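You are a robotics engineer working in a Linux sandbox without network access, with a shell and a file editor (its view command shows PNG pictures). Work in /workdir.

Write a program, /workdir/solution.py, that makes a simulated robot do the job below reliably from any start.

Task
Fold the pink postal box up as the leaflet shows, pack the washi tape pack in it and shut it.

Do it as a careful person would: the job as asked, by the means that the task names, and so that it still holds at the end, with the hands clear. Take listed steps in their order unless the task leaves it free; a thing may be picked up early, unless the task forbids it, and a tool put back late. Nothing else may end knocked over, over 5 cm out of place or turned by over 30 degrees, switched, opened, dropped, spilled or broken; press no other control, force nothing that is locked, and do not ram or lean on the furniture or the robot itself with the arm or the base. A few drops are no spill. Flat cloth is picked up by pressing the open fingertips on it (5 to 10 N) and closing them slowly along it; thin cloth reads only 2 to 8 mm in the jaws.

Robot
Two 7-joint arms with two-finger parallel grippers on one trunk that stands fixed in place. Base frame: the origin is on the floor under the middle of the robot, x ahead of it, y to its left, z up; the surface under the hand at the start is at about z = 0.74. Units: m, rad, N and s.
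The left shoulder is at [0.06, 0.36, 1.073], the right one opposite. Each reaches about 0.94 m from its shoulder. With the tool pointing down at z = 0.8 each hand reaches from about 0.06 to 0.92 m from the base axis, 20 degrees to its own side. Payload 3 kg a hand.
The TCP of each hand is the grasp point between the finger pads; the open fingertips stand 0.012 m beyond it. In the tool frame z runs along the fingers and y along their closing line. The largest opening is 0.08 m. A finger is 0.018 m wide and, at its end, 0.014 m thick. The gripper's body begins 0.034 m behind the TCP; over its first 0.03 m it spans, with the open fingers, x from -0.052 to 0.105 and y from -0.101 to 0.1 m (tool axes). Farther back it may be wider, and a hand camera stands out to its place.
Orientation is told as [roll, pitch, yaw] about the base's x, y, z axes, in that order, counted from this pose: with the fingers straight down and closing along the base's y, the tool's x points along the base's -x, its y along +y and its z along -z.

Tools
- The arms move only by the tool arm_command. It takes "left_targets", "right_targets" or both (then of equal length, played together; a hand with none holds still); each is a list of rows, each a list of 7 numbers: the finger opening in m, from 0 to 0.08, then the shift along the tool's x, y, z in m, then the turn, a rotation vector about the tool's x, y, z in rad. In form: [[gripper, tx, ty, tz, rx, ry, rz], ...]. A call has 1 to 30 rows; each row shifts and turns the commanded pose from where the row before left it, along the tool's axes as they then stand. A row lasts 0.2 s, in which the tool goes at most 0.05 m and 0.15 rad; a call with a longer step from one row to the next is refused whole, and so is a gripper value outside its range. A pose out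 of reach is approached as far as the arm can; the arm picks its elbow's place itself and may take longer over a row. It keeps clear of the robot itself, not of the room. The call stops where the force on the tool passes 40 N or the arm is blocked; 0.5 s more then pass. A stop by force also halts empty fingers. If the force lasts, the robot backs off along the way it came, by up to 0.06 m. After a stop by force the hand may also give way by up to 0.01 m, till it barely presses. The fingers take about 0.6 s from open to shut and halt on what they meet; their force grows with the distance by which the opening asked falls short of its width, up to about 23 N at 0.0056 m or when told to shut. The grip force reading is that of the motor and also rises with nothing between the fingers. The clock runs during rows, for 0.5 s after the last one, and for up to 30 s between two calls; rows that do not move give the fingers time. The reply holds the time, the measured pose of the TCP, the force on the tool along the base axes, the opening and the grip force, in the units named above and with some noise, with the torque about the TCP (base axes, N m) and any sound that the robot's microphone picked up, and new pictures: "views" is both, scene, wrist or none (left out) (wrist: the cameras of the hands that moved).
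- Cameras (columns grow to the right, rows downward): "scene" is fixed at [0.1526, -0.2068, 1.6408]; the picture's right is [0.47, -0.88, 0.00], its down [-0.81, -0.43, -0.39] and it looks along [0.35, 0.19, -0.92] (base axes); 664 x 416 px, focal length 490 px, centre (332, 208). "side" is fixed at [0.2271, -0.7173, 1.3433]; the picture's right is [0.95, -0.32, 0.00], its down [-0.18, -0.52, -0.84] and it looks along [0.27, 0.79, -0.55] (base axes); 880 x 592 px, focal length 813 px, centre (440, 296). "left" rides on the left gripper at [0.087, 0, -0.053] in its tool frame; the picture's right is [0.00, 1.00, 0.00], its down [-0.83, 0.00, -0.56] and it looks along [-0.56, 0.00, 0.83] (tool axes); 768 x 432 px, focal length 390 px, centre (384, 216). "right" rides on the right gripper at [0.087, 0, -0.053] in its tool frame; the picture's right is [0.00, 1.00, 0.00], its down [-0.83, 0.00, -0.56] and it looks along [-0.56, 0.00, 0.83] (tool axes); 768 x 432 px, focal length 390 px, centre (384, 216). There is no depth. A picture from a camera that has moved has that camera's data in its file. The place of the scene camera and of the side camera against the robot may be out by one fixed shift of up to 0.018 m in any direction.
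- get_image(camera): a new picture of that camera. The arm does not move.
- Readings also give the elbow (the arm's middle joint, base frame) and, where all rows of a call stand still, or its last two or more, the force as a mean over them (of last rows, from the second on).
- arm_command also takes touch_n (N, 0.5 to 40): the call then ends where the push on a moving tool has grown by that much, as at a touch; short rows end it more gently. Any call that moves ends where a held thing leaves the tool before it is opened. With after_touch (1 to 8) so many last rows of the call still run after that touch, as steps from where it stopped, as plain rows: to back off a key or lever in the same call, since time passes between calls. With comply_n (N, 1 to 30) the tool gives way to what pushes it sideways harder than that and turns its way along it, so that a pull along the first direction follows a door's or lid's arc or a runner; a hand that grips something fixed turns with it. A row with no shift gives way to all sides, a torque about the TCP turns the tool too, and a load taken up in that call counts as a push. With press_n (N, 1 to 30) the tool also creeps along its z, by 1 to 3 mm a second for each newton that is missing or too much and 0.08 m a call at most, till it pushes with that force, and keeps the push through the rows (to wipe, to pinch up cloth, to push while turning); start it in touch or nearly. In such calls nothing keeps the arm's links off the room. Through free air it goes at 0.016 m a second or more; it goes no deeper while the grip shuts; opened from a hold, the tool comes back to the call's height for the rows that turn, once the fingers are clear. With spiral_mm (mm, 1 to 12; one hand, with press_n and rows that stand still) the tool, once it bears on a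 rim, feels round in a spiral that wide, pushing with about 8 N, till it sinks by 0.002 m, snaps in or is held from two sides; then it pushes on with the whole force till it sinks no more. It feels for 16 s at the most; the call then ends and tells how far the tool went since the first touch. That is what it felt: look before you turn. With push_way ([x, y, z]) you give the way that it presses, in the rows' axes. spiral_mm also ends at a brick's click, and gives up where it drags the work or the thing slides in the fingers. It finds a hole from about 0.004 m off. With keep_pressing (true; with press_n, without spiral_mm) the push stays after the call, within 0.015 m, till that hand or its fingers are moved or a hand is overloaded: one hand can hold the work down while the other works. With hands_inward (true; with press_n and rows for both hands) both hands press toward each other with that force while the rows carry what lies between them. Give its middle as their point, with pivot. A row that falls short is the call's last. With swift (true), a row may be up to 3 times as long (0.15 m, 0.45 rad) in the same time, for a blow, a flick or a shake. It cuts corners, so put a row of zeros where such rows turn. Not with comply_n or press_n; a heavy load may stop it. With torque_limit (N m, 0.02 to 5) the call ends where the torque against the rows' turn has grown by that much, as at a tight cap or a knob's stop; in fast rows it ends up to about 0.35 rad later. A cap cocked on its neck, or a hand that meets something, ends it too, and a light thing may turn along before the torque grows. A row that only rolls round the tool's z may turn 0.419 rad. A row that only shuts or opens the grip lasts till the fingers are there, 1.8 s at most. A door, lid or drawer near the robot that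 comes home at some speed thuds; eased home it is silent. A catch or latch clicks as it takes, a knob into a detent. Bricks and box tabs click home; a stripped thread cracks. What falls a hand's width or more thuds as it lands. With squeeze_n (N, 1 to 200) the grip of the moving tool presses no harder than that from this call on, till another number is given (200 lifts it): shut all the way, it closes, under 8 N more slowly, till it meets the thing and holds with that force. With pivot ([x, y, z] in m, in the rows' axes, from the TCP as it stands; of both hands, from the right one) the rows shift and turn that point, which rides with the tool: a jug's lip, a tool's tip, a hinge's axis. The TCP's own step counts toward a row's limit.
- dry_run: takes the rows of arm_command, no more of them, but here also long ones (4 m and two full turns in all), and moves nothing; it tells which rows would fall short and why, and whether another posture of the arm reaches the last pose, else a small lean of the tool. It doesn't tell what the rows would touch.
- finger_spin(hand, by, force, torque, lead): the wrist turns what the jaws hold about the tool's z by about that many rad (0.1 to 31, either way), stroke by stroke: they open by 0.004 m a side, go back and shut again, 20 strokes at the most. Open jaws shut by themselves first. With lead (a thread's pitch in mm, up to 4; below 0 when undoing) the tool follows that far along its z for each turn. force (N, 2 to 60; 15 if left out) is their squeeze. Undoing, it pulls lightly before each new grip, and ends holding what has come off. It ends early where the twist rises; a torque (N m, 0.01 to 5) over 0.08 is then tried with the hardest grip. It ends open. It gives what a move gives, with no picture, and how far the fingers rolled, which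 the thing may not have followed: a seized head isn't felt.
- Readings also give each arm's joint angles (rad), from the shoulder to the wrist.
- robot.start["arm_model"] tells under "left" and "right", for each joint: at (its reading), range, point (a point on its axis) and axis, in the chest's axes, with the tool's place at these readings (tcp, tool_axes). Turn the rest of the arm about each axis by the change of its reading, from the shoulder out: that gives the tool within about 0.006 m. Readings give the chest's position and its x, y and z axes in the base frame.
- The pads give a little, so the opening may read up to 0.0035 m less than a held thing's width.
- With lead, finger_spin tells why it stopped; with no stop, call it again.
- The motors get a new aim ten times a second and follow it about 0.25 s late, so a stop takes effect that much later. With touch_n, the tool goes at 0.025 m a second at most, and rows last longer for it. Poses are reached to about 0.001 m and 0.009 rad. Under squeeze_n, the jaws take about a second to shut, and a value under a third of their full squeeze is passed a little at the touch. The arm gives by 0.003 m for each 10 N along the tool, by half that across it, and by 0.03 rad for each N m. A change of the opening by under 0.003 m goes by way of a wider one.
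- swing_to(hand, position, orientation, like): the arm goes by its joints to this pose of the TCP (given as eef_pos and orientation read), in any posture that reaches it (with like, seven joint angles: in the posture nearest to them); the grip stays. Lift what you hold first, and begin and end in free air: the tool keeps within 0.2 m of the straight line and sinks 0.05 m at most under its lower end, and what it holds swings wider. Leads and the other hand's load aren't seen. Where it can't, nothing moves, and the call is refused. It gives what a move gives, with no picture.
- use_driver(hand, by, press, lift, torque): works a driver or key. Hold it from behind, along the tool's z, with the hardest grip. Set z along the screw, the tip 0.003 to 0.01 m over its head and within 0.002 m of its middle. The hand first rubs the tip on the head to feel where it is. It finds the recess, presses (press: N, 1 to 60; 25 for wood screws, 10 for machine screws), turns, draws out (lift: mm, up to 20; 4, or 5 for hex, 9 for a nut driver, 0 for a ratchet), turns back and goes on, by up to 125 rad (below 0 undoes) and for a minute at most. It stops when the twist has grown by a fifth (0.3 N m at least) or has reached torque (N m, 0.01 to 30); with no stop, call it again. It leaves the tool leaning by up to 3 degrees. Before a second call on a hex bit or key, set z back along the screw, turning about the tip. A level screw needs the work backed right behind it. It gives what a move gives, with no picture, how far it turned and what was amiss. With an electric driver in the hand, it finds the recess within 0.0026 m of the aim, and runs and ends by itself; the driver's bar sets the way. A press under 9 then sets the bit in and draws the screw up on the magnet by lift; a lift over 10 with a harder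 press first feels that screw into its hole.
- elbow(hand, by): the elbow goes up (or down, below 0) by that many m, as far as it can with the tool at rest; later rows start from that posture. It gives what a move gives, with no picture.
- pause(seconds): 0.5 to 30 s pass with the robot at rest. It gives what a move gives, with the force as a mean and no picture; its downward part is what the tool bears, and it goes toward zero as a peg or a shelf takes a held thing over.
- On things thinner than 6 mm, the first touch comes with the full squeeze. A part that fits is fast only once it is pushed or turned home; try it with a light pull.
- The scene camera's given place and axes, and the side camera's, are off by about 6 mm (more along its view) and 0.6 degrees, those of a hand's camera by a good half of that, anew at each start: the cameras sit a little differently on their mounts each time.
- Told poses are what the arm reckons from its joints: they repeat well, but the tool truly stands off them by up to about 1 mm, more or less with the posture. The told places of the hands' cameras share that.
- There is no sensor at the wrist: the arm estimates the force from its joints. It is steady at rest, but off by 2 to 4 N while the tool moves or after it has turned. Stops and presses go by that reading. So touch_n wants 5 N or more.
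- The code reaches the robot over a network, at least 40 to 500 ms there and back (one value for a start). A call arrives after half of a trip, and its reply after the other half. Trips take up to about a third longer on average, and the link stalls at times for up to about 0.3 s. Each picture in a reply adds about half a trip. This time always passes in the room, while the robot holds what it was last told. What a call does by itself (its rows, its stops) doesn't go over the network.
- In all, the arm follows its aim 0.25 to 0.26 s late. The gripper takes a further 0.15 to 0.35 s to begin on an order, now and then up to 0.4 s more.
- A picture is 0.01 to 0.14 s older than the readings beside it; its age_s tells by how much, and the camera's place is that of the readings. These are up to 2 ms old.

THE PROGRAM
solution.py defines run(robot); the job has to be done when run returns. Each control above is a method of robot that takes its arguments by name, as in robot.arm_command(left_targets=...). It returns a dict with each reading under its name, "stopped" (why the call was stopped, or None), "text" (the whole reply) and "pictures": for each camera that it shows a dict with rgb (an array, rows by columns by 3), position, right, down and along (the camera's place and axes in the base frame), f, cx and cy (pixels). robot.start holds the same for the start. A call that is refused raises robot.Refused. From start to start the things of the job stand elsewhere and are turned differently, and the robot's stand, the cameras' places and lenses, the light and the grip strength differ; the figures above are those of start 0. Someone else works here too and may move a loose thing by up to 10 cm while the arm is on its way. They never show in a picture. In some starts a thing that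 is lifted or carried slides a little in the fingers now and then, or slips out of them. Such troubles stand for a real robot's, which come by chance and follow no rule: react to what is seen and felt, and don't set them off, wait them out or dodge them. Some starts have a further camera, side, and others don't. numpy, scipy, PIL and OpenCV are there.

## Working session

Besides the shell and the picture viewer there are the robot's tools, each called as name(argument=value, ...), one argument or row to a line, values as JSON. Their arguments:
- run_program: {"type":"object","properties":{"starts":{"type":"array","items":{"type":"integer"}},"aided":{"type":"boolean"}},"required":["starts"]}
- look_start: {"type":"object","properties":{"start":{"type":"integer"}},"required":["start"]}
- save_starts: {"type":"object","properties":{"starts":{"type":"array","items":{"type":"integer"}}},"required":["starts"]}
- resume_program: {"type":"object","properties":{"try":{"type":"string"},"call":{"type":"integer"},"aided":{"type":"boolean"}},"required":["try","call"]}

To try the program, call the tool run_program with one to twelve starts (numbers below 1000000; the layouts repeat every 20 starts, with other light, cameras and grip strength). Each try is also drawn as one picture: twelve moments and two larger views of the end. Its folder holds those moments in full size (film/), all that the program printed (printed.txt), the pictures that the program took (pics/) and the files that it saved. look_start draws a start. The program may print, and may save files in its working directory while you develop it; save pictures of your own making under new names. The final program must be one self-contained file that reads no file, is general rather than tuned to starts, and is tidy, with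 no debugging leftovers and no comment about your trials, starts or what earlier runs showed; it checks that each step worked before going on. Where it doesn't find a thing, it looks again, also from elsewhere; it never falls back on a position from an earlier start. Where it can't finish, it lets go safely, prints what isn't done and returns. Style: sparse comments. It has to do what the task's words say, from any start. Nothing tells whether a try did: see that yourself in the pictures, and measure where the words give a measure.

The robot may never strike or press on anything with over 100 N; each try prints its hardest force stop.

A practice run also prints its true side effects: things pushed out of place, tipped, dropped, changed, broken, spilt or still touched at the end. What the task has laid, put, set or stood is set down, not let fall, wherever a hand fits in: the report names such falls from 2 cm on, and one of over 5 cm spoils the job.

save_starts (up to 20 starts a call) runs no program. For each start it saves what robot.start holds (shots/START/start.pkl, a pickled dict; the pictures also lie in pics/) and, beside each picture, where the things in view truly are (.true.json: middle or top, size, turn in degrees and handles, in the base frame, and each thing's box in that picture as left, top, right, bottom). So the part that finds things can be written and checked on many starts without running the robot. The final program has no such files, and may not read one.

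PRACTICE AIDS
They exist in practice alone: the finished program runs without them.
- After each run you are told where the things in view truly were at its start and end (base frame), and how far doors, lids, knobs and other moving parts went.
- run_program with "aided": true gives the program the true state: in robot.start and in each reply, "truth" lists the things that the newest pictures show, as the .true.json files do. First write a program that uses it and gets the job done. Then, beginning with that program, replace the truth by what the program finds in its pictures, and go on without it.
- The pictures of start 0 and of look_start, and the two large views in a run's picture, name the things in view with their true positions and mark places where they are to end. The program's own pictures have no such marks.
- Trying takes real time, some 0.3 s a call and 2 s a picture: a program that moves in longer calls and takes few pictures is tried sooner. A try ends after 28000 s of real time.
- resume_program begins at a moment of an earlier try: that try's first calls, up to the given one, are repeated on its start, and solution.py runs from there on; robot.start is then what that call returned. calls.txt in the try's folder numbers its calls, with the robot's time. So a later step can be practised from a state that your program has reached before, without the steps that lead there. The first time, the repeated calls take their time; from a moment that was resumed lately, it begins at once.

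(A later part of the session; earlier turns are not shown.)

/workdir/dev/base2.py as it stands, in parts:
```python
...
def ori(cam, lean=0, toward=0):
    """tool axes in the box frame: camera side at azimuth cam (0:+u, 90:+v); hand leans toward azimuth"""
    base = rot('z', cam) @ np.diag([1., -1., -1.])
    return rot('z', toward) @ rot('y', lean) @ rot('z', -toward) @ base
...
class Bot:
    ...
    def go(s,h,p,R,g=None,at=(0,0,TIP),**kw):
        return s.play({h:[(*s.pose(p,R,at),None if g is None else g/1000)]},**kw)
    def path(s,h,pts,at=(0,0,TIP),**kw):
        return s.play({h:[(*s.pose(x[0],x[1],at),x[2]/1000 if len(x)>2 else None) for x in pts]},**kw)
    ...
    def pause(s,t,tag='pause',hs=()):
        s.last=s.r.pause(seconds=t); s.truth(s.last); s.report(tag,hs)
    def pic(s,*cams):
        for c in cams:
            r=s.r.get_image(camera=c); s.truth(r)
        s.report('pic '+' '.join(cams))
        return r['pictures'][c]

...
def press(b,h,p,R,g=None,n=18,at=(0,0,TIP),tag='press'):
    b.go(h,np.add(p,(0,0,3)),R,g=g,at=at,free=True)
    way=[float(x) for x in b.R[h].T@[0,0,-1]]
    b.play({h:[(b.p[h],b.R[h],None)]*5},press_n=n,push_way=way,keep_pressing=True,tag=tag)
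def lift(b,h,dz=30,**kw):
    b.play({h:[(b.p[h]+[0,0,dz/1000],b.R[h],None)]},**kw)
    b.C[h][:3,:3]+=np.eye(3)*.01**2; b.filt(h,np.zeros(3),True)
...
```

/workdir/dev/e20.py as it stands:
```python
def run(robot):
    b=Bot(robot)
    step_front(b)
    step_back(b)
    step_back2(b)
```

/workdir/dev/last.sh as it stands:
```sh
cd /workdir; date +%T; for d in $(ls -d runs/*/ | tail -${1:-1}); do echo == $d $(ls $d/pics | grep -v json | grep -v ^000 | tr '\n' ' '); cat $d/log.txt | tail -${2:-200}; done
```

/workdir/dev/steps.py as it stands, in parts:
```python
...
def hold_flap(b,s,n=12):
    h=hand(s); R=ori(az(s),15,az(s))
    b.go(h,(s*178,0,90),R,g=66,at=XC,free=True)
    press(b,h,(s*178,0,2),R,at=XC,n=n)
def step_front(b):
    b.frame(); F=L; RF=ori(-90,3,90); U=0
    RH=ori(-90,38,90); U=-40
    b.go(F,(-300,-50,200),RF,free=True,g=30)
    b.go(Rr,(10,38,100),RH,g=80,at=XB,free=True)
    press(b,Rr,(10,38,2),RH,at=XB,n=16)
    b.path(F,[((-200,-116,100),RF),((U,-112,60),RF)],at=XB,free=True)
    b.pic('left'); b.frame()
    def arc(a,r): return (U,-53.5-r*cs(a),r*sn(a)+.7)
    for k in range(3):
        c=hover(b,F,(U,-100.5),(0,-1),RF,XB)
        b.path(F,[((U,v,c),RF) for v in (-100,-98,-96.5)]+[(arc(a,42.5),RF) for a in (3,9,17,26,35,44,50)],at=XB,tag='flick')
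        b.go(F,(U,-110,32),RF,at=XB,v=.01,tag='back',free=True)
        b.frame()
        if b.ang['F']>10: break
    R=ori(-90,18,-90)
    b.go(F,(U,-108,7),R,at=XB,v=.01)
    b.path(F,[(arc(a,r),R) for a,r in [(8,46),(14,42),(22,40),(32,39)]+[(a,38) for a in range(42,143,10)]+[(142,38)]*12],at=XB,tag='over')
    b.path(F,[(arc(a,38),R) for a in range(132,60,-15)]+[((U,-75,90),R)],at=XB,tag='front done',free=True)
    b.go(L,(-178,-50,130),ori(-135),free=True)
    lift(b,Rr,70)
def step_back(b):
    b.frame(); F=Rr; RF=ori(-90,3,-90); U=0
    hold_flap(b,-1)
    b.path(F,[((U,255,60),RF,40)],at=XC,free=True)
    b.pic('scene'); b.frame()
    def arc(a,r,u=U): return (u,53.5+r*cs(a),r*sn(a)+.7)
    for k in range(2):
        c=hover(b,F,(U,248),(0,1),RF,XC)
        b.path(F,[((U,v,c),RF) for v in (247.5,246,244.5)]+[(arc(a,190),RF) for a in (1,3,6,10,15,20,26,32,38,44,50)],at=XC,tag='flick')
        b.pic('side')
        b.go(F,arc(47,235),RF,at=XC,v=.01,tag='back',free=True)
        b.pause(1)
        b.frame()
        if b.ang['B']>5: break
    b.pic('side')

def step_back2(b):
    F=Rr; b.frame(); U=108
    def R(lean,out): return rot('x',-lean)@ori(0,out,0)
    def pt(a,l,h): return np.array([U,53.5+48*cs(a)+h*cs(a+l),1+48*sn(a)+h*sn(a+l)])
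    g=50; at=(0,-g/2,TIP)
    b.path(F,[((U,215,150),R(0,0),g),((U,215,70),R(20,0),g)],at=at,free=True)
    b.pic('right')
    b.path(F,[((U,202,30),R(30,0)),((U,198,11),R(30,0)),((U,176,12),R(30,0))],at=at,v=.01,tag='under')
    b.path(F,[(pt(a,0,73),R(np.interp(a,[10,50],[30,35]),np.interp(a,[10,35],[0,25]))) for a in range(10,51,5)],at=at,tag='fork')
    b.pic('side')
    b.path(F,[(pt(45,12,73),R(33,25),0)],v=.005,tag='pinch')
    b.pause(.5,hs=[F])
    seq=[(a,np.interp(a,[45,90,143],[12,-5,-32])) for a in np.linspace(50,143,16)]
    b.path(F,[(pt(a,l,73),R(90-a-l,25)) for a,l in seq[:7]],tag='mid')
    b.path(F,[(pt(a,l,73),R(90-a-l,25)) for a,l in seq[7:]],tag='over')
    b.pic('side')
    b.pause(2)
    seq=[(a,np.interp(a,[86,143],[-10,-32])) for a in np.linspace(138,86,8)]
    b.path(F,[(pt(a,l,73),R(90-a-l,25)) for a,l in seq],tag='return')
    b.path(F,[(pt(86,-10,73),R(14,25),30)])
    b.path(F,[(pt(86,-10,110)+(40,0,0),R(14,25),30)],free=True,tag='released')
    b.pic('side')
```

```bash
cd /workdir; sh dev/last.sh | cut -c1-250
```

```text
00:54:04
== runs/021_start16/ 008_left.png 028_scene.png 034_side.png 045_side.png 049_side.png 052_right.png 056_side.png 062_side.png 068_side.png
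[10] press r[ 9.4 30.4 7.7] e[-0.8 -0.5 -2.8] F[-0.2 -6.6 15.1] g80.1 |box[0. 0. 1.] -94/0
[12] pic left |box[0. 0. 1.] -94/0
hover [1.7 0.9 0.8] 0.1
[21] flick l[-40.2 -89.7 34. ] e[-0.2 -0.2 0.3] F[ 1.1 -1.4 -1.7] g30.4 |box[-1. 3. 1.] -95/0 F=14
[22] back l[ -40. -118.8 32.3] e[ 0.1 -0.1 -0.1] F[-1.1 -0.9 -1.2] g30.4 |box[-1. 3. 1.] -95/0 F=14
[30] over l[-40.3 -32.4 22.9] e[-0.3 -0.7 1.5] F[-1.2 -3.7 2.9] g30.3 |box[-0. 2. 1.] -95/0 F=140 lfe=-5 rfe=-5
[32] front done l[-40.5 -83.2 87.5] e[-0.3 0.1 0.1] F[-0.5 1.1 -1.2] g30.4 |box[-0. 2. 1.] -95/0 F=77
[39] press l[-169.2 -0.2 4.2] e[ 0.3 -0.2 -3. ] F[-0.7 -4.3 12.7] g66.1 |box[0. 0. 1.] -95/0 F=77
[41] pic scene |box[0. 0. 1.] -95/0 F=77
hover [1.6 1.8 0.9] -0.5
[51] flick r[ -0.3 183.2 147.5] e[-0.2 -1.1 0.8] F[-0.5 0.3 -0.6] g39.9 |box[ 0. -3. 2.] -96/0 F=77 B=-1 lbe=1 LO=-1 lid=4
[51] pic side |box[ 0. -3. 2.] -96/0 F=77 B=-1 lbe=1 LO=-1 lid=4
[52] back r[ -0.1 222.3 173.9] e[-0.1 -0.1 0.6] F[-0.4 0.4 0.8] g39.9 |box[ 0. -3. 2.] -96/0 F=77 B=-1 lbe=1 LO=-1 lid=4
[54] pause |box[ 0. -3. 2.] -96/0 F=77 B=-1 lbe=1 LO=-1 lid=4
hover [1.  0.9 0.9] 0.4
[70] flick r[ 0.1 185.3 146.4] e[ 0.1 0.9 -0.3] F[ 0.2 0.5 -0.4] g39.9 |box[-1. -1. 3.] -96/0 F=77 B=31 lbe=1 LO=-1 lid=24 tk=4
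[70] pic side |box[-1. -1. 3.] -96/0 F=77 B=31 lbe=1 LO=-1 lid=24 tk=4
[71] back r[ -0.2 223.4 172.6] e[-0.1 0.7 -0.3] F[-0.3 -0.1 -0.1] g39.9 |box[-1. -1. 1.] -96/0 F=77 B=7 lbe=1 lid=5 tk=1
[73] pause |box[-1. -1. 1.] -96/0 F=77 B=7 lbe=1 lid=5 tk=1
[73] pic side |box[0. 0. 1.] -96/0 F=77 B=7 lbe=1 lid=5 tk=1
[77] pic right |box[0. 0. 1.] -96/0 F=77 B=7 lbe=1 lid=5 tk=1
[79] under r[107.4 154.9 24.4] e[-0.6 0.6 -0.1] F[ 0.4 0.4 -2. ] g50.0 |box[0. 0. 1.] -96/0 F=77? B=8 lbe=1 lid=6 tk=1
[82] fork r[107.8 111.6 107.6] e[-0.3 0.8 -0.4] F[ 0.7 1.2 -1.9] g50.2 |box[-4. 1. 35.] -96/15 F=77? B=17 lbe=1 LO=2 LT=6 LI=6 lid=12 rw=6 tk=1?
[82] pic side |box[-4. 1. 35.] -96/15 F=77? B=17 lbe=1 LO=2 LT=6 LI=6 lid=12 rw=6 tk=1?
[84] pinch r[108.1 127.4 95.8] e[ 0. 0.1 -0.3] F[ 0.7 -0.8 -3. ] g0.0 |box[-5. 3. 42.] -95/18 F=77? B=8 lbe=1 LO=2 LT=8 LI=8 lid=8 rw=-3 tk=1
[85] pause r[108.1 128.2 96. ] e[ 0. 0.9 -0.1] F[ 0.2 -1.4 -2.4] g0.0 |box[-5. 3. 42.] -95/18 F=77? B=8 lbe=1 LO=2 LT=8 LI=8 lid=8 rw=-3 tk=1
[87] mid r[108. 65.4 120.5] e[-0. 1. -0.9] F[ 0.3 0.9 -2.7] g0.0 |box[1. 3. 1.] -95/0 F=77? B=7 lbe=1 lid=8? rw=1 tk=1?
[89] over r[108.2 -9.3 97.9] e[ 0.3 1.6 -0.2] F[ 0.1 3.2 -1.4] g0.0 |box[1. 3. 1.] -95/0 F=77 B=7 lbe=1 lid=8? rw=1? tk=1?
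[89] pic side |box[1. 3. 1.] -95/0 F=77 B=7 lbe=1 lid=8? rw=1? tk=1?
[92] pause |box[1. 3. 1.] -95/0 F=77 B=7 lbe=1 lid=8? rw=1? tk=1?
[94] return r[107.7 75.1 118.8] e[-0.4 0.5 -0.8] F[-0.3 1.7 -2.2] g0.0 |box[1. 3. 1.] -95/0 F=77? B=7 lbe=1 lid=8? rw=1 tk=1?
[96] released r[147.9 84.8 155. ] e[-0.2 0.9 -0.4] F[ 0.6 0.6 -3. ] g29.9 |box[1. 3. 1.] -95/0 F=77 B=7 lbe=1 lid=8? rw=1 tk=1?
[96] pic side |box[1. 3. 1.] -95/0 F=77 B=7 lbe=1 lid=8? rw=1 tk=1?
```

```bash
cd /workdir; python3 - <<'E'
s=open('dev/steps.py').read()
s=s.replace("""    hold_flap(b,-1)
""","""    b.go(Rr,(120,200,120),ori(-90),free=True)
    b.go(L,(-30,-15,100),ori(-90),g=70,free=True)
    press(b,L,(-30,-15,2),ori(-90),n=16)
""")
s=s.replace("""for v in (247.5,246,244.5)]+[(arc(a,190),RF)""","""for v in (247.5,246,244)]+[(arc(a,190-a*.14),RF)""")
s=s.replace("U=108","U=104").replace(",73)",",60)").replace("(U,176,12)","(U,168,11)")
s=s.replace("""    seq=[(a,np.interp(a,[45,90,143],[12,-5,-32])) for a in np.linspace(50,143,16)]""","""    seq=[(a,np.interp(a,[45,110,143],[12,-28,-32])) for a in np.linspace(50,143,16)]""")
s=s.replace("""for a,l in seq[:7]],tag='mid')
""","""for a,l in seq[:11]],tag='mid')
    b.pic('side')
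    lift(b,L,60,tag='holder off'); b.go(L,(-280,-30,130),ori(-135),free=True)
""").replace("seq[7:]","seq[11:]")
s=s.replace("range(42,143,10)]+[(142,38)]*12","range(42,143,10)]+[(146,38)]*3")
s=s.replace("""    b.path(F,[(arc(a,38),R) for a in range(132""","""    b.pause(8,hs=[F])
    b.path(F,[(arc(a,38),R) for a in range(132""")
open('dev/steps.py','w').write(s)
E
cat dev/base2.py dev/steps.py dev/e20.py > solution.py
```

```text
(no output)
```

run_program(
  starts=[16],
  aided=true,
)

```text
start 16: the program ran to its end; ended at 116 s after 62 calls; force stops 1, the hardest at 40 N; side effects: none; picture: runs/022_start16/film.png
truly, at the start (base frame, m): pink postal box middle [0.359, -0.101, 0.741], turned -94.0 degrees; washi tape pack middle [0.578, 0.098, 0.75], turned 55.0 degrees; pink postal box inside top [0.363, -0.101, 0.742], turned -94.0 degrees; pink postal box right back ear middle [0.427, -0.218, 0.741], turned to 0.0 degrees (shut 90.0, open 0.0); pink postal box right lid wing middle [0.507, -0.212, 0.741], turned to 0.0 degrees (shut 90.0, open 0.0); leaflet middle [0.784, -0.115, 0.873], turned -90.0 degrees; pink postal box right inner wall middle [0.347, -0.267, 0.741], turned to 0.0 degrees (shut 90.0, open 0.0); pink postal box right wall top middle [0.349, -0.242, 0.741], turned to 0.0 degrees (shut 90.0, open 0.0); letter peg middle [0.475, -0.5, 0.767], turned -90.0 degrees; pink postal box left lid wing middle [0.522, -0.013, 0.741], turned to 0.0 degrees (shut 90.0, open 0.0); pink postal box right outer wall middle [0.351, -0.215, 0.741], turned to 0.0 degrees (shut 90.0, open 0.0); letter peg middle [0.42, -0.5, 0.767], turned -90.0 degrees; letter peg middle [0.53, -0.5, 0.767], turned -90.0 degrees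; letter rack middle [0.475, -0.5, 0.75], turned -90.0 degrees; pink postal box lid middle [0.513, -0.112, 0.741], turned to -0.0 degrees (shut 90.0, open 0.0); pink postal box back wall middle [0.437, -0.106, 0.741], turned to -0.0 degrees (shut 90.0, open 0.0)
truly, at the end (base frame, m): pink postal box middle [0.317, -0.095, 0.741], turned -100.0 degrees; washi tape pack middle [0.578, 0.098, 0.75], turned 55.0 degrees; pink postal box inside top [0.321, -0.095, 0.742], turned -100.0 degrees; pink postal box right lid wing middle [0.419, -0.214, 0.811], turned to -0.1 degrees (shut 90.0, open 0.0); pink postal box tuck flap middle [0.466, -0.12, 0.875], turned to 1.0 degrees (shut 90.0, open 0.0); pink postal box lid middle [0.435, -0.115, 0.809], turned to 39.0 degrees (shut 90.0, open 0.0); pink postal box right back ear middle [0.371, -0.217, 0.751], turned to 0.0 degrees (shut 90.0, open 0.0); pink postal box left inner wall middle [0.345, 0.07, 0.742], turned to 0.0 degrees (shut 90.0, open 0.0); pink postal box left wall top middle [0.341, 0.045, 0.742], turned to 0.0 degrees (shut 90.0, open 0.0); pink postal box left front ear middle [0.279, 0.025, 0.763], turned to -5.3 degrees (shut 90.0, open 0.0); pink postal box left outer wall middle [0.336, 0.019, 0.741], turned to 0.6 degrees (shut 90.0, open 0.0); pink postal box right wall top middle [0.293, -0.234, 0.741], turned to 0.0 degrees (shut 90.0, open 0.0); pink postal box right outer wall middle [0.297, -0.208, 0.741], turned to 0.1 degrees (shut 90.0, open 0.0); pink postal box back wall middle [0.391, -0.107, 0.751], turned to 25.3 degrees (shut 90.0, open 0.0); pink postal box right inner wall middle [0.288, -0.259, 0.741], turned to -0.0 degrees (shut 90.0, open 0.0); pink postal box left back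 ear middle [0.408, 0.003, 0.751], turned to 0.1 degrees (shut 90.0, open 0.0)
truly, parts that move: pink postal box right back ear turns from 90 (shut) to 0 (open) degrees: 0 at the start, 0 to 0.1 on the way, 0 at the end; pink postal box right lid wing turns from 90 (shut) to 0 (open) degrees: 0 at the start, -8.4 to 4.4 on the way, -0.1 at the end; pink postal box right inner wall turns from 90 (shut) to 0 (open) degrees: 0 at the start, -0.1 to 0 on the way, -0 at the end; pink postal box right wall top turns from 90 (shut) to 0 (open) degrees: 0 at the start, -0.1 to 0 on the way, 0 at the end; pink postal box left lid wing turns from 90 (shut) to 0 (open) degrees: 0 at the start, 0 to 0 on the way, -0 at the end; pink postal box right outer wall turns from 90 (shut) to 0 (open) degrees: 0 at the start, -0.2 to 1 on the way, 0.1 at the end; pink postal box lid turns from 90 (shut) to 0 (open) degrees: -0 at the start, -0.1 to 77.7 on the way, 39 at the end; pink postal box back wall turns from 90 (shut) to 0 (open) degrees: -0 at the start, -0 to 56.2 on the way, 25.3 at the end
```

```bash
cd /workdir; sh dev/last.sh | cut -c1-250
```

```text
00:55:46
== runs/022_start16/ 008_left.png 037_scene.png 043_side.png 054_side.png 058_side.png 061_right.png 065_side.png 070_side.png 074_side.png 080_side.png
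[9] press r[ 9.9 31.3 7.5] e[-0.2 0.4 -2.8] F[ 1.5 -3.3 14.1] g79.7 |box[0. 0. 1.] -94/0
[11] pic left |box[0. 0. 1.] -94/0
hover [2.6 1.1 0.7] -0.0
[20] flick l[-40.1 -89.7 33.9] e[-0.1 -0.2 0.2] F[ 1.1 -0.8 0. ] g30.4 |box[-1. 3. 1.] -95/0 F=6
[22] back l[ -39.7 -118.8 32.6] e[ 0.1 -0.1 0.1] F[ 0.4 0.6 -0.4] g30.4 |box[-1. 3. 1.] -95/0 F=6
hover [0.8 0.7 0.8] 0.9
[28] flick l[-40.7 -91.5 34. ] e[-0.6 -2. 0.3] F[-1.9 -7. -2. ] g30.6 |box[-0. 1. 1.] -95/0 F=52
[30] back l[ -39.8 -118.8 32.6] e[ 0.1 -0.1 0.1] F[ 0. 0. -0.9] g30.4 |box[-0. 1. 1.] -95/0 F=22
[35] over l[-39.5 -32. 21. ] e[ 0.5 -1.7 1.7] F[ 0.6 -6.5 2.9] g30.4 |box[0. 0. 1.] -95/0 F=145 lfe=-13 rfe=-13
[44] pause l[-39.6 -31.7 20.7] e[ 0.4 -1.4 1.4] F[ 1. -5.5 2. ] g30.4 |box[0. 0. 1.] -95/0 F=145 lfe=-17 rfe=-17
[46] front done l[-39.9 -84. 87.9] e[ 0.1 -0.6 0.4] F[ 1. 0.5 -3.2] g30.4 |box[0. 0. 1.] -95/0 F=86 lfe=-5 rfe=-5
[56] press l[-29.6 -15.8 2.1] e[ 0.3 -0.7 -3. ] F[-3.1 -2.9 14.9] g70.7 |box[0. 0. 1.] -95/0 F=86 lfe=-5 rfe=-5
[58] pic scene |box[0. 0. 1.] -95/0 F=86 lfe=-5 rfe=-5
hover [1.5 0.9 1. ] -0.1
[67] flick r[ -0.6 179.1 141.3] e[-0.6 -0.7 -0. ] F[ 1. -0. 0.6] g39.9 |box[ 1. -2. 1.] -95/0 F=86 lfe=-5 rfe=-5 lid=10
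[67] pic side |box[ 1. -2. 1.] -95/0 F=86 lfe=-5 rfe=-5 lid=10
[69] back r[ 0.2 222.6 173.7] e[0.1 0.1 0.5] F[-0.9 -0.1 0.6] g39.9 |box[ 1. -2. 1.] -95/0 F=86 lfe=-5 rfe=-5 lid=10
[70] pause |box[ 1. -2. 1.] -95/0 F=86 lfe=-5 rfe=-5 lid=10
hover [0.8 1.  1.1] 0.3
[86] flick r[ -1.9 180.6 140.8] e[-1.9 0.7 -0.5] F[ 0.8 1.5 -0.4] g39.9 |box[0. 0. 1.] -95/0 F=86 B=20 lfe=-5 rfe=-5 lid=40 tk=3
[86] pic side |box[0. 0. 1.] -95/0 F=86 B=20 lfe=-5 rfe=-5 lid=40 tk=3
[88] back r[ -1.2 222.2 172.2] e[-0.8 -0.2 -0.6] F[-0.5 0.2 0.2] g39.9 |box[0. 0. 1.] -95/0 F=86 B=2 lfe=-5 rfe=-5 lid=11 tk=1
[90] pause |box[0. 0. 1.] -95/0 F=86 B=2 lfe=-5 rfe=-5 lid=11 tk=1
[90] pic side |box[0. 0. 1.] -95/0 F=86 B=2 lfe=-5 rfe=-5 lid=11 tk=1
[93] pic right |box[0. 0. 1.] -95/0 F=86 B=2 lfe=-5 rfe=-5 lid=11 tk=1
[96] under r[103.3 146.8 22.7] e[-0.6 0.4 -0.8] F[ 0.3 0.1 -2.9] g50.0 |box[0. 0. 1.] -95/0 F=86 B=4 lfe=-5 rfe=-5 lid=13 tk=1
[98] fork r[103. 103. 97.9] e[-1. 0.6 -0.2] F[ 1. 0.1 -3.7] g50.2 |box[0. 0. 1.] -95/0 F=86 B=30 lfe=-5 rfe=-5 lid=34 rw=4 tk=1
[98] pic side |box[0. 0. 1.] -95/0 F=86 B=30 lfe=-5 rfe=-5 lid=34 rw=4 tk=1
[100] pinch r[104.4 113.3 92.6] e[0. 0. 0.] F[ 1.9 0.5 -4.2] g1.7 |box[-2. -8. 3.] -97/2 F=86 B=40 lfe=-5 rfe=-5 lid=15 rw=-1 tk=1 !!stopped in row 4 (left hand): the force on the tool passed its limit at 40 N (the readings are from after the stop); 
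[101] pause r[104.3 113.3 93. ] e[-0.1 -0. 0.4] F[ 1.7 0.2 -4.8] g1.7 |box[-2. -8. 4.] -97/2 F=86 B=40 lfe=-5 rfe=-5 lid=14 rw=-1 tk=1
[104] mid r[103.3 41.8 106.3] e[-0.7 -0.2 1.2] F[ 0.9 2.8 -2.2] g1.5 |box[-11. -33. 1.] -103/0 F=85 B=56 lfe=-5 rfe=-5? lid=27 rw=-8 tk=1
[104] pic side |box[-11. -33. 1.] -103/0 F=85 B=56 lfe=-5 rfe=-5? lid=27 rw=-8 tk=1
[105] holder off l[-29.5 -14.4 62.6] e[-0.4 -0.2 -1.7] F[-1. -1.8 -1.8] g70.6 |box[-12. -36. 2.] -103/2 F=85 B=51 lfe=-5 rfe=-5? lid=30 rw=-8 tk=1
[109] over r[103.5 -6.5 88. ] e[-0.4 -0.1 2.1] F[0.2 2.7 0.1] g1.5 |box[ 3. -81. 1.] -93/0 F=85 B=33 lfe=-5? rfe=-5 RO=1 lid=78 rw=2 tk=1
[109] pic side |box[ 3. -81. 1.] -93/0 F=85 B=33 lfe=-5? rfe=-5 RO=1 lid=78 rw=2 tk=1
[112] pause |box[ 3. -81. 1.] -93/0 F=85 B=33 lfe=-5? rfe=-5 RO=1 lid=78 rw=2 tk=1
[114] return r[103. 71.5 108.9] e[-0.9 0.2 1.8] F[ 0. 0.9 -1.6] g1.5 |box[ -3. -35. 10.] -96/9 F=85? B=28 lfe=-5? rfe=-5 lid=39 tk=1
[116] released r[144.1 83.3 157.2] e[ 0.1 -0.1 0.8] F[ 0.2 0.7 -2.1] g29.6 |box[ -2. -44. 1.] -100/0 F=85? B=25 lfe=-5 rfe=-5? lid=39 tk=1
[116] pic side |box[ -2. -44. 1.] -100/0 F=85? B=25 lfe=-5 rfe=-5? lid=39 tk=1
```

```bash
cd /workdir && ls && cat dev/base2.py && cat dev/steps.py && cat dev/e20.py && cat dev/last.sh
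```

```text
dev
pics
runs
shots
solution.py
start0
import numpy as np, cv2, json, pickle
from scipy.spatial.transform import Rotation as Rot
from PIL import Image
np.set_printoptions(suppress=True, precision=1, linewidth=200)
R0 = np.diag([-1., 1., -1.])
L, Rr = 'left', 'right'
def rpy2R(o): return Rot.from_euler('xyz', o).as_matrix() @ R0
def rot(ax, deg): return Rot.from_euler(ax, deg, degrees=True).as_matrix()
def ori(cam, lean=0, toward=0):
    """tool axes in the box frame: camera side at azimuth cam (0:+u, 90:+v); hand leans toward azimuth"""
    base = rot('z', cam) @ np.diag([1., -1., -1.])
    return rot('z', toward) @ rot('y', lean) @ rot('z', -toward) @ base
SHORT = {'front wall':'F','back wall':'B','left front ear':'lfe','left back ear':'lbe','right front ear':'rfe','right back ear':'rbe',
 'left outer wall':'LO','left wall top':'LT','left inner wall':'LI','right outer wall':'RO','right wall top':'RT','right inner wall':'RI',
 'lid':'lid','left lid wing':'lw','right lid wing':'rw','tuck flap':'tk'}
TIP = 12.2
NOISE=np.diag([.0006]*3+[.004]*3)**2
class Bot:
    def __init__(s, robot):
        s.r = robot; s.last = robot.start; s.p={}; s.R={}; s.g={}; s.C={}
        s.O=np.zeros(3); s.B=np.eye(3); s.T={}; s.ang={}
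        s.logf=open('log.txt','w')
        if 'left_eef_pos' not in s.last: s.last=robot.pause(seconds=.5)
        for h in (L,Rr):
            s.sync(h); s.g[h]=min(.08,max(0,s.last[h+'_grip_width']))
        s.truth(robot.start)
    def log(s,*a):
        print(*a,file=s.logf,flush=True)
    def sync(s,h):
        s.p[h]=np.array(s.last[h+'_eef_pos']); s.R[h]=rpy2R(s.last[h+'_orientation']); s.C[h]=NOISE.copy()
    def filt(s,h,shift,free):
        A=np.eye(6); A[:3,3:]=np.cross(shift,np.eye(3))
        C=A@s.C[h]@A.T+NOISE*.01
        if free:
            e=np.r_[np.array(s.last[h+'_eef_pos'])-s.p[h],Rot.from_matrix(rpy2R(s.last[h+'_orientation'])@s.R[h].T).as_rotvec()]
            if e@np.linalg.solve(C+NOISE,e)>40:
                s.log('  resync',h,e*1000); s.sync(h); return
            K=C@np.linalg.inv(C+NOISE); d=K@e; C=C-K@C
            s.p[h]=s.p[h]+d[:3]; s.R[h]=Rot.from_rotvec(d[3:]).as_matrix()@s.R[h]
        s.C[h]=C
    def truth(s,r):
        s.seen=[SHORT.get(t['name'][16:]) for t in r.get('truth') or []]
        for t in r.get('truth') or []:
            s.T[t['name']]=t
            k=SHORT.get(t['name'][16:])
            if k: s.ang[k]=t['now']
    def frame(s):
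        b=s.T['pink postal box']; s.O=np.array([*b['centre'][:2],.74]); s.B=rot('z',b['yaw'])
    def loc(s,p): return s.B.T@(np.array(p)-s.O)*1000
    def pose(s,p,R,at=(0,0,TIP)):
        Rw=s.B@R
        return s.O+s.B@np.array(p,float)/1000-Rw@np.array(at,float)/1000, Rw
    def rows(s,h,path):
        p,R=s.p[h],s.R[h]; out=[]
        for q,Q,g in path:
            out.append([float(x) for x in (g,*(R.T@(q-p)),*Rot.from_matrix(R.T@Q).as_rotvec())]); p,R=q,Q
        return out
    def play(s,W,v=.04,w=.14,tag='',free=False,**kw):
        n=len(next(iter(W.values()))); P={h:[] for h in W}; cur={h:(s.p[h],s.R[h],s.g[h]) for h in W}
        for i in range(n):
            rv={h:Rot.from_matrix(cur[h][1].T@W[h][i][1]).as_rotvec() for h in W}
            m=int(max(1,*[np.ceil(np.linalg.norm(W[h][i][0]-cur[h][0])/v) for h in W],*[np.ceil(np.linalg.norm(rv[h])/w) for h in W]))
            for h in W:
                g=W[h][i][2] if len(W[h][i])>2 and W[h][i][2] is not None else cur[h][2]
                for k in range(1,m+1):
                    P[h].append((cur[h][0]+(W[h][i][0]-cur[h][0])*k/m,cur[h][1]@Rot.from_rotvec(rv[h]*k/m).as_matrix(),g))
                cur[h]=P[h][-1]
        N=len(P[h])
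        for a in range(0,N,30):
            s.last=s.r.arm_command(**{h+'_targets':s.rows(h,P[h][a:a+30]) for h in W},**kw)
            was=dict(s.p)
            for h in W: s.p[h],s.R[h],s.g[h]=P[h][a:a+30][-1]
            if s.last['stopped'] or 'out of reach' in s.last['text']:
                for h in (L,Rr) if 'limit' in s.last['text'] else W: s.sync(h)
                tag=tag or 'stop'
                break
            for h in W: s.filt(h,s.p[h]-was[h],free is True or free==h)
        s.truth(s.last)
        if tag or 'sound' in s.last['text']: s.report(tag,list(W))
        return s.last
    def go(s,h,p,R,g=None,at=(0,0,TIP),**kw):
        return s.play({h:[(*s.pose(p,R,at),None if g is None else g/1000)]},**kw)
    def path(s,h,pts,at=(0,0,TIP),**kw):
        return s.play({h:[(*s.pose(x[0],x[1],at),x[2]/1000 if len(x)>2 else None) for x in pts]},**kw)
    def tip(s,h): return s.loc(np.array(s.last[h+'_eef_pos'])+rpy2R(s.last[h+'_orientation'])[:,2]*TIP/1000)
    def report(s,tag,hs=()):
        r=s.last; o=f"[{r['t']:.0f}] {tag}"
        for h in hs:
            e=s.B.T@(np.array(r[h+'_eef_pos'])-s.p[h])*1000
            o+=f" {h[0]}{s.tip(h)} e{e} F{s.B.T@np.array(r[h+'_force'])} g{r[h+'_grip_width']*1000:.1f}"
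        b=s.T.get('pink postal box')
        if b: o+=f" |box{s.loc(b['centre']).round()} {b['yaw']:.0f}/{b['tilt']}"
        o+=' '+' '.join(f"{k}={s.ang[k]:.0f}{'' if k in s.seen else '?'}" for k in SHORT.values() if abs(s.ang.get(k,0))>=1)
        known=("stops so far",'t:','left_','right_','chest','left joints allow','right joints allow')
        o+=''.join(' !!'+l[:200] for l in r['text'].split('\n') if not l.startswith(known))
        s.log(' '.join(o.split()))
    def pause(s,t,tag='pause',hs=()):
        s.last=s.r.pause(seconds=t); s.truth(s.last); s.report(tag,hs)
    def pic(s,*cams):
        for c in cams:
            r=s.r.get_image(camera=c); s.truth(r)
        s.report('pic '+' '.join(cams))
        return r['pictures'][c]

def cs(a): return np.cos(np.radians(a))
def sn(a): return np.sin(np.radians(a))
def at2(y,x): return np.degrees(np.arctan2(y,x))
def press(b,h,p,R,g=None,n=18,at=(0,0,TIP),tag='press'):
    b.go(h,np.add(p,(0,0,3)),R,g=g,at=at,free=True)
    way=[float(x) for x in b.R[h].T@[0,0,-1]]
    b.play({h:[(b.p[h],b.R[h],None)]*5},press_n=n,push_way=way,keep_pressing=True,tag=tag)
def lift(b,h,dz=30,**kw):
    b.play({h:[(b.p[h]+[0,0,dz/1000],b.R[h],None)]},**kw)
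    b.C[h][:3,:3]+=np.eye(3)*.01**2; b.filt(h,np.zeros(3),True)
def where(b,h,at): return b.loc(np.array(b.last[h+'_eef_pos'])+rpy2R(b.last[h+'_orientation'])@np.array(at)/1000)
def catch(b,h,edge,out,R,at,z=.7,comp=5):
    """slide the fingertip corner against a flat edge; returns commanded z offset"""
    edge=np.array([*edge,0.]); out=np.array([*out,0.]); Z=np.array([0,0,1.]); c=z
    for attempt in range(4):
        b.path(h,[(edge+7*out+4*Z,R),(edge+4*out+(c+.4)*Z,R)],at=at,v=.003)
        c+=.4; zs=[]
        for d in (2.5,1.5,.5):
            zs.append(where(b,h,at)[2]); c+=np.clip(.8*(z-zs[-1]),-.7,.7)
            b.go(h,edge+d*out+c*Z,R,at=at,v=.001)
        zs.append(where(b,h,at)[2])
        b.go(h,edge-comp*out+c*Z,R,at=at,v=.001)
        w=where(b,h,at); lag=(w-edge)@out+comp
        b.report(f'catch zs{np.array(zs)} c{c:.1f} z{w[2]:.1f} lag{lag:.1f}',[h])
        if lag>1.8 and w[2]<1.5: return c
    return None
def hover(b,h,edge,out,R,at,z=.6):
    edge=np.array([*edge,0.]); out=np.array([*out,0.]); Z=np.array([0,0,1.]); c=z+.5; zs=[]
    b.path(h,[(edge+7*out+4*Z,R),(edge+4*out+c*Z,R)],at=at,v=.004)
    for d in (2.5,1):
        zs.append(where(b,h,at)[2]); c+=np.clip(.8*(z-zs[-1]),-.7,.7)
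        b.go(h,edge+d*out+c*Z,R,at=at)
    zs.append(where(b,h,at)[2]); c+=np.clip(.5*(z-zs[-1]),-.7,.7)
    b.log('hover',np.array(zs),round(c,1))
    return c
XB=(-8.7,0,TIP); XC=(8.7,0,TIP)
def az(s): return 0 if s>0 else 180
def hand(s): return Rr if s>0 else L
def hold_flap(b,s,n=12):
    h=hand(s); R=ori(az(s),15,az(s))
    b.go(h,(s*178,0,90),R,g=66,at=XC,free=True)
    press(b,h,(s*178,0,2),R,at=XC,n=n)
def step_front(b):
    b.frame(); F=L; RF=ori(-90,3,90); U=0
    RH=ori(-90,38,90); U=-40
    b.go(F,(-300,-50,200),RF,free=True,g=30)
    b.go(Rr,(10,38,100),RH,g=80,at=XB,free=True)
    press(b,Rr,(10,38,2),RH,at=XB,n=16)
    b.path(F,[((-200,-116,100),RF),((U,-112,60),RF)],at=XB,free=True)
    b.pic('left'); b.frame()
    def arc(a,r): return (U,-53.5-r*cs(a),r*sn(a)+.7)
    for k in range(3):
        c=hover(b,F,(U,-100.5),(0,-1),RF,XB)
        b.path(F,[((U,v,c),RF) for v in (-100,-98,-96.5)]+[(arc(a,42.5),RF) for a in (3,9,17,26,35,44,50)],at=XB,tag='flick')
        b.go(F,(U,-110,32),RF,at=XB,v=.01,tag='back',free=True)
        b.frame()
        if b.ang['F']>10: break
    R=ori(-90,18,-90)
    b.go(F,(U,-108,7),R,at=XB,v=.01)
    b.path(F,[(arc(a,r),R) for a,r in [(8,46),(14,42),(22,40),(32,39)]+[(a,38) for a in range(42,143,10)]+[(146,38)]*3],at=XB,tag='over')
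    b.pause(8,hs=[F])
    b.path(F,[(arc(a,38),R) for a in range(132,60,-15)]+[((U,-75,90),R)],at=XB,tag='front done',free=True)
    b.go(L,(-178,-50,130),ori(-135),free=True)
    lift(b,Rr,70)
def step_back(b):
    b.frame(); F=Rr; RF=ori(-90,3,-90); U=0
    b.go(Rr,(120,200,120),ori(-90),free=True)
    b.go(L,(-30,-15,100),ori(-90),g=70,free=True)
    press(b,L,(-30,-15,2),ori(-90),n=16)
    b.path(F,[((U,255,60),RF,40)],at=XC,free=True)
    b.pic('scene'); b.frame()
    def arc(a,r,u=U): return (u,53.5+r*cs(a),r*sn(a)+.7)
    for k in range(2):
        c=hover(b,F,(U,248),(0,1),RF,XC)
        b.path(F,[((U,v,c),RF) for v in (247.5,246,244)]+[(arc(a,190-a*.14),RF) for a in (1,3,6,10,15,20,26,32,38,44,50)],at=XC,tag='flick')
        b.pic('side')
        b.go(F,arc(47,235),RF,at=XC,v=.01,tag='back',free=True)
        b.pause(1)
        b.frame()
        if b.ang['B']>5: break
    b.pic('side')

def step_back2(b):
    F=Rr; b.frame(); U=104
    def R(lean,out): return rot('x',-lean)@ori(0,out,0)
    def pt(a,l,h): return np.array([U,53.5+48*cs(a)+h*cs(a+l),1+48*sn(a)+h*sn(a+l)])
    g=50; at=(0,-g/2,TIP)
    b.path(F,[((U,215,150),R(0,0),g),((U,215,70),R(20,0),g)],at=at,free=True)
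    b.pic('right')
    b.path(F,[((U,202,30),R(30,0)),((U,198,11),R(30,0)),((U,168,11),R(30,0))],at=at,v=.01,tag='under')
    b.path(F,[(pt(a,0,60),R(np.interp(a,[10,50],[30,35]),np.interp(a,[10,35],[0,25]))) for a in range(10,51,5)],at=at,tag='fork')
    b.pic('side')
    b.path(F,[(pt(45,12,60),R(33,25),0)],v=.005,tag='pinch')
    b.pause(.5,hs=[F])
    seq=[(a,np.interp(a,[45,110,143],[12,-28,-32])) for a in np.linspace(50,143,16)]
    b.path(F,[(pt(a,l,60),R(90-a-l,25)) for a,l in seq[:11]],tag='mid')
    b.pic('side')
    lift(b,L,60,tag='holder off'); b.go(L,(-280,-30,130),ori(-135),free=True)
    b.path(F,[(pt(a,l,60),R(90-a-l,25)) for a,l in seq[11:]],tag='over')
    b.pic('side')
    b.pause(2)
    seq=[(a,np.interp(a,[86,143],[-10,-32])) for a in np.linspace(138,86,8)]
    b.path(F,[(pt(a,l,60),R(90-a-l,25)) for a,l in seq],tag='return')
    b.path(F,[(pt(86,-10,60),R(14,25),30)])
    b.path(F,[(pt(86,-10,110)+(40,0,0),R(14,25),30)],free=True,tag='released')
    b.pic('side')
def run(robot):
    b=Bot(robot)
    step_front(b)
    step_back(b)
    step_back2(b)
cd /workdir; date +%T; for d in $(ls -d runs/*/ | tail -${1:-1}); do echo == $d $(ls $d/pics | grep -v json | grep -v ^000 | tr '\n' ' '); cat $d/log.txt | tail -${2:-200}; done
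```

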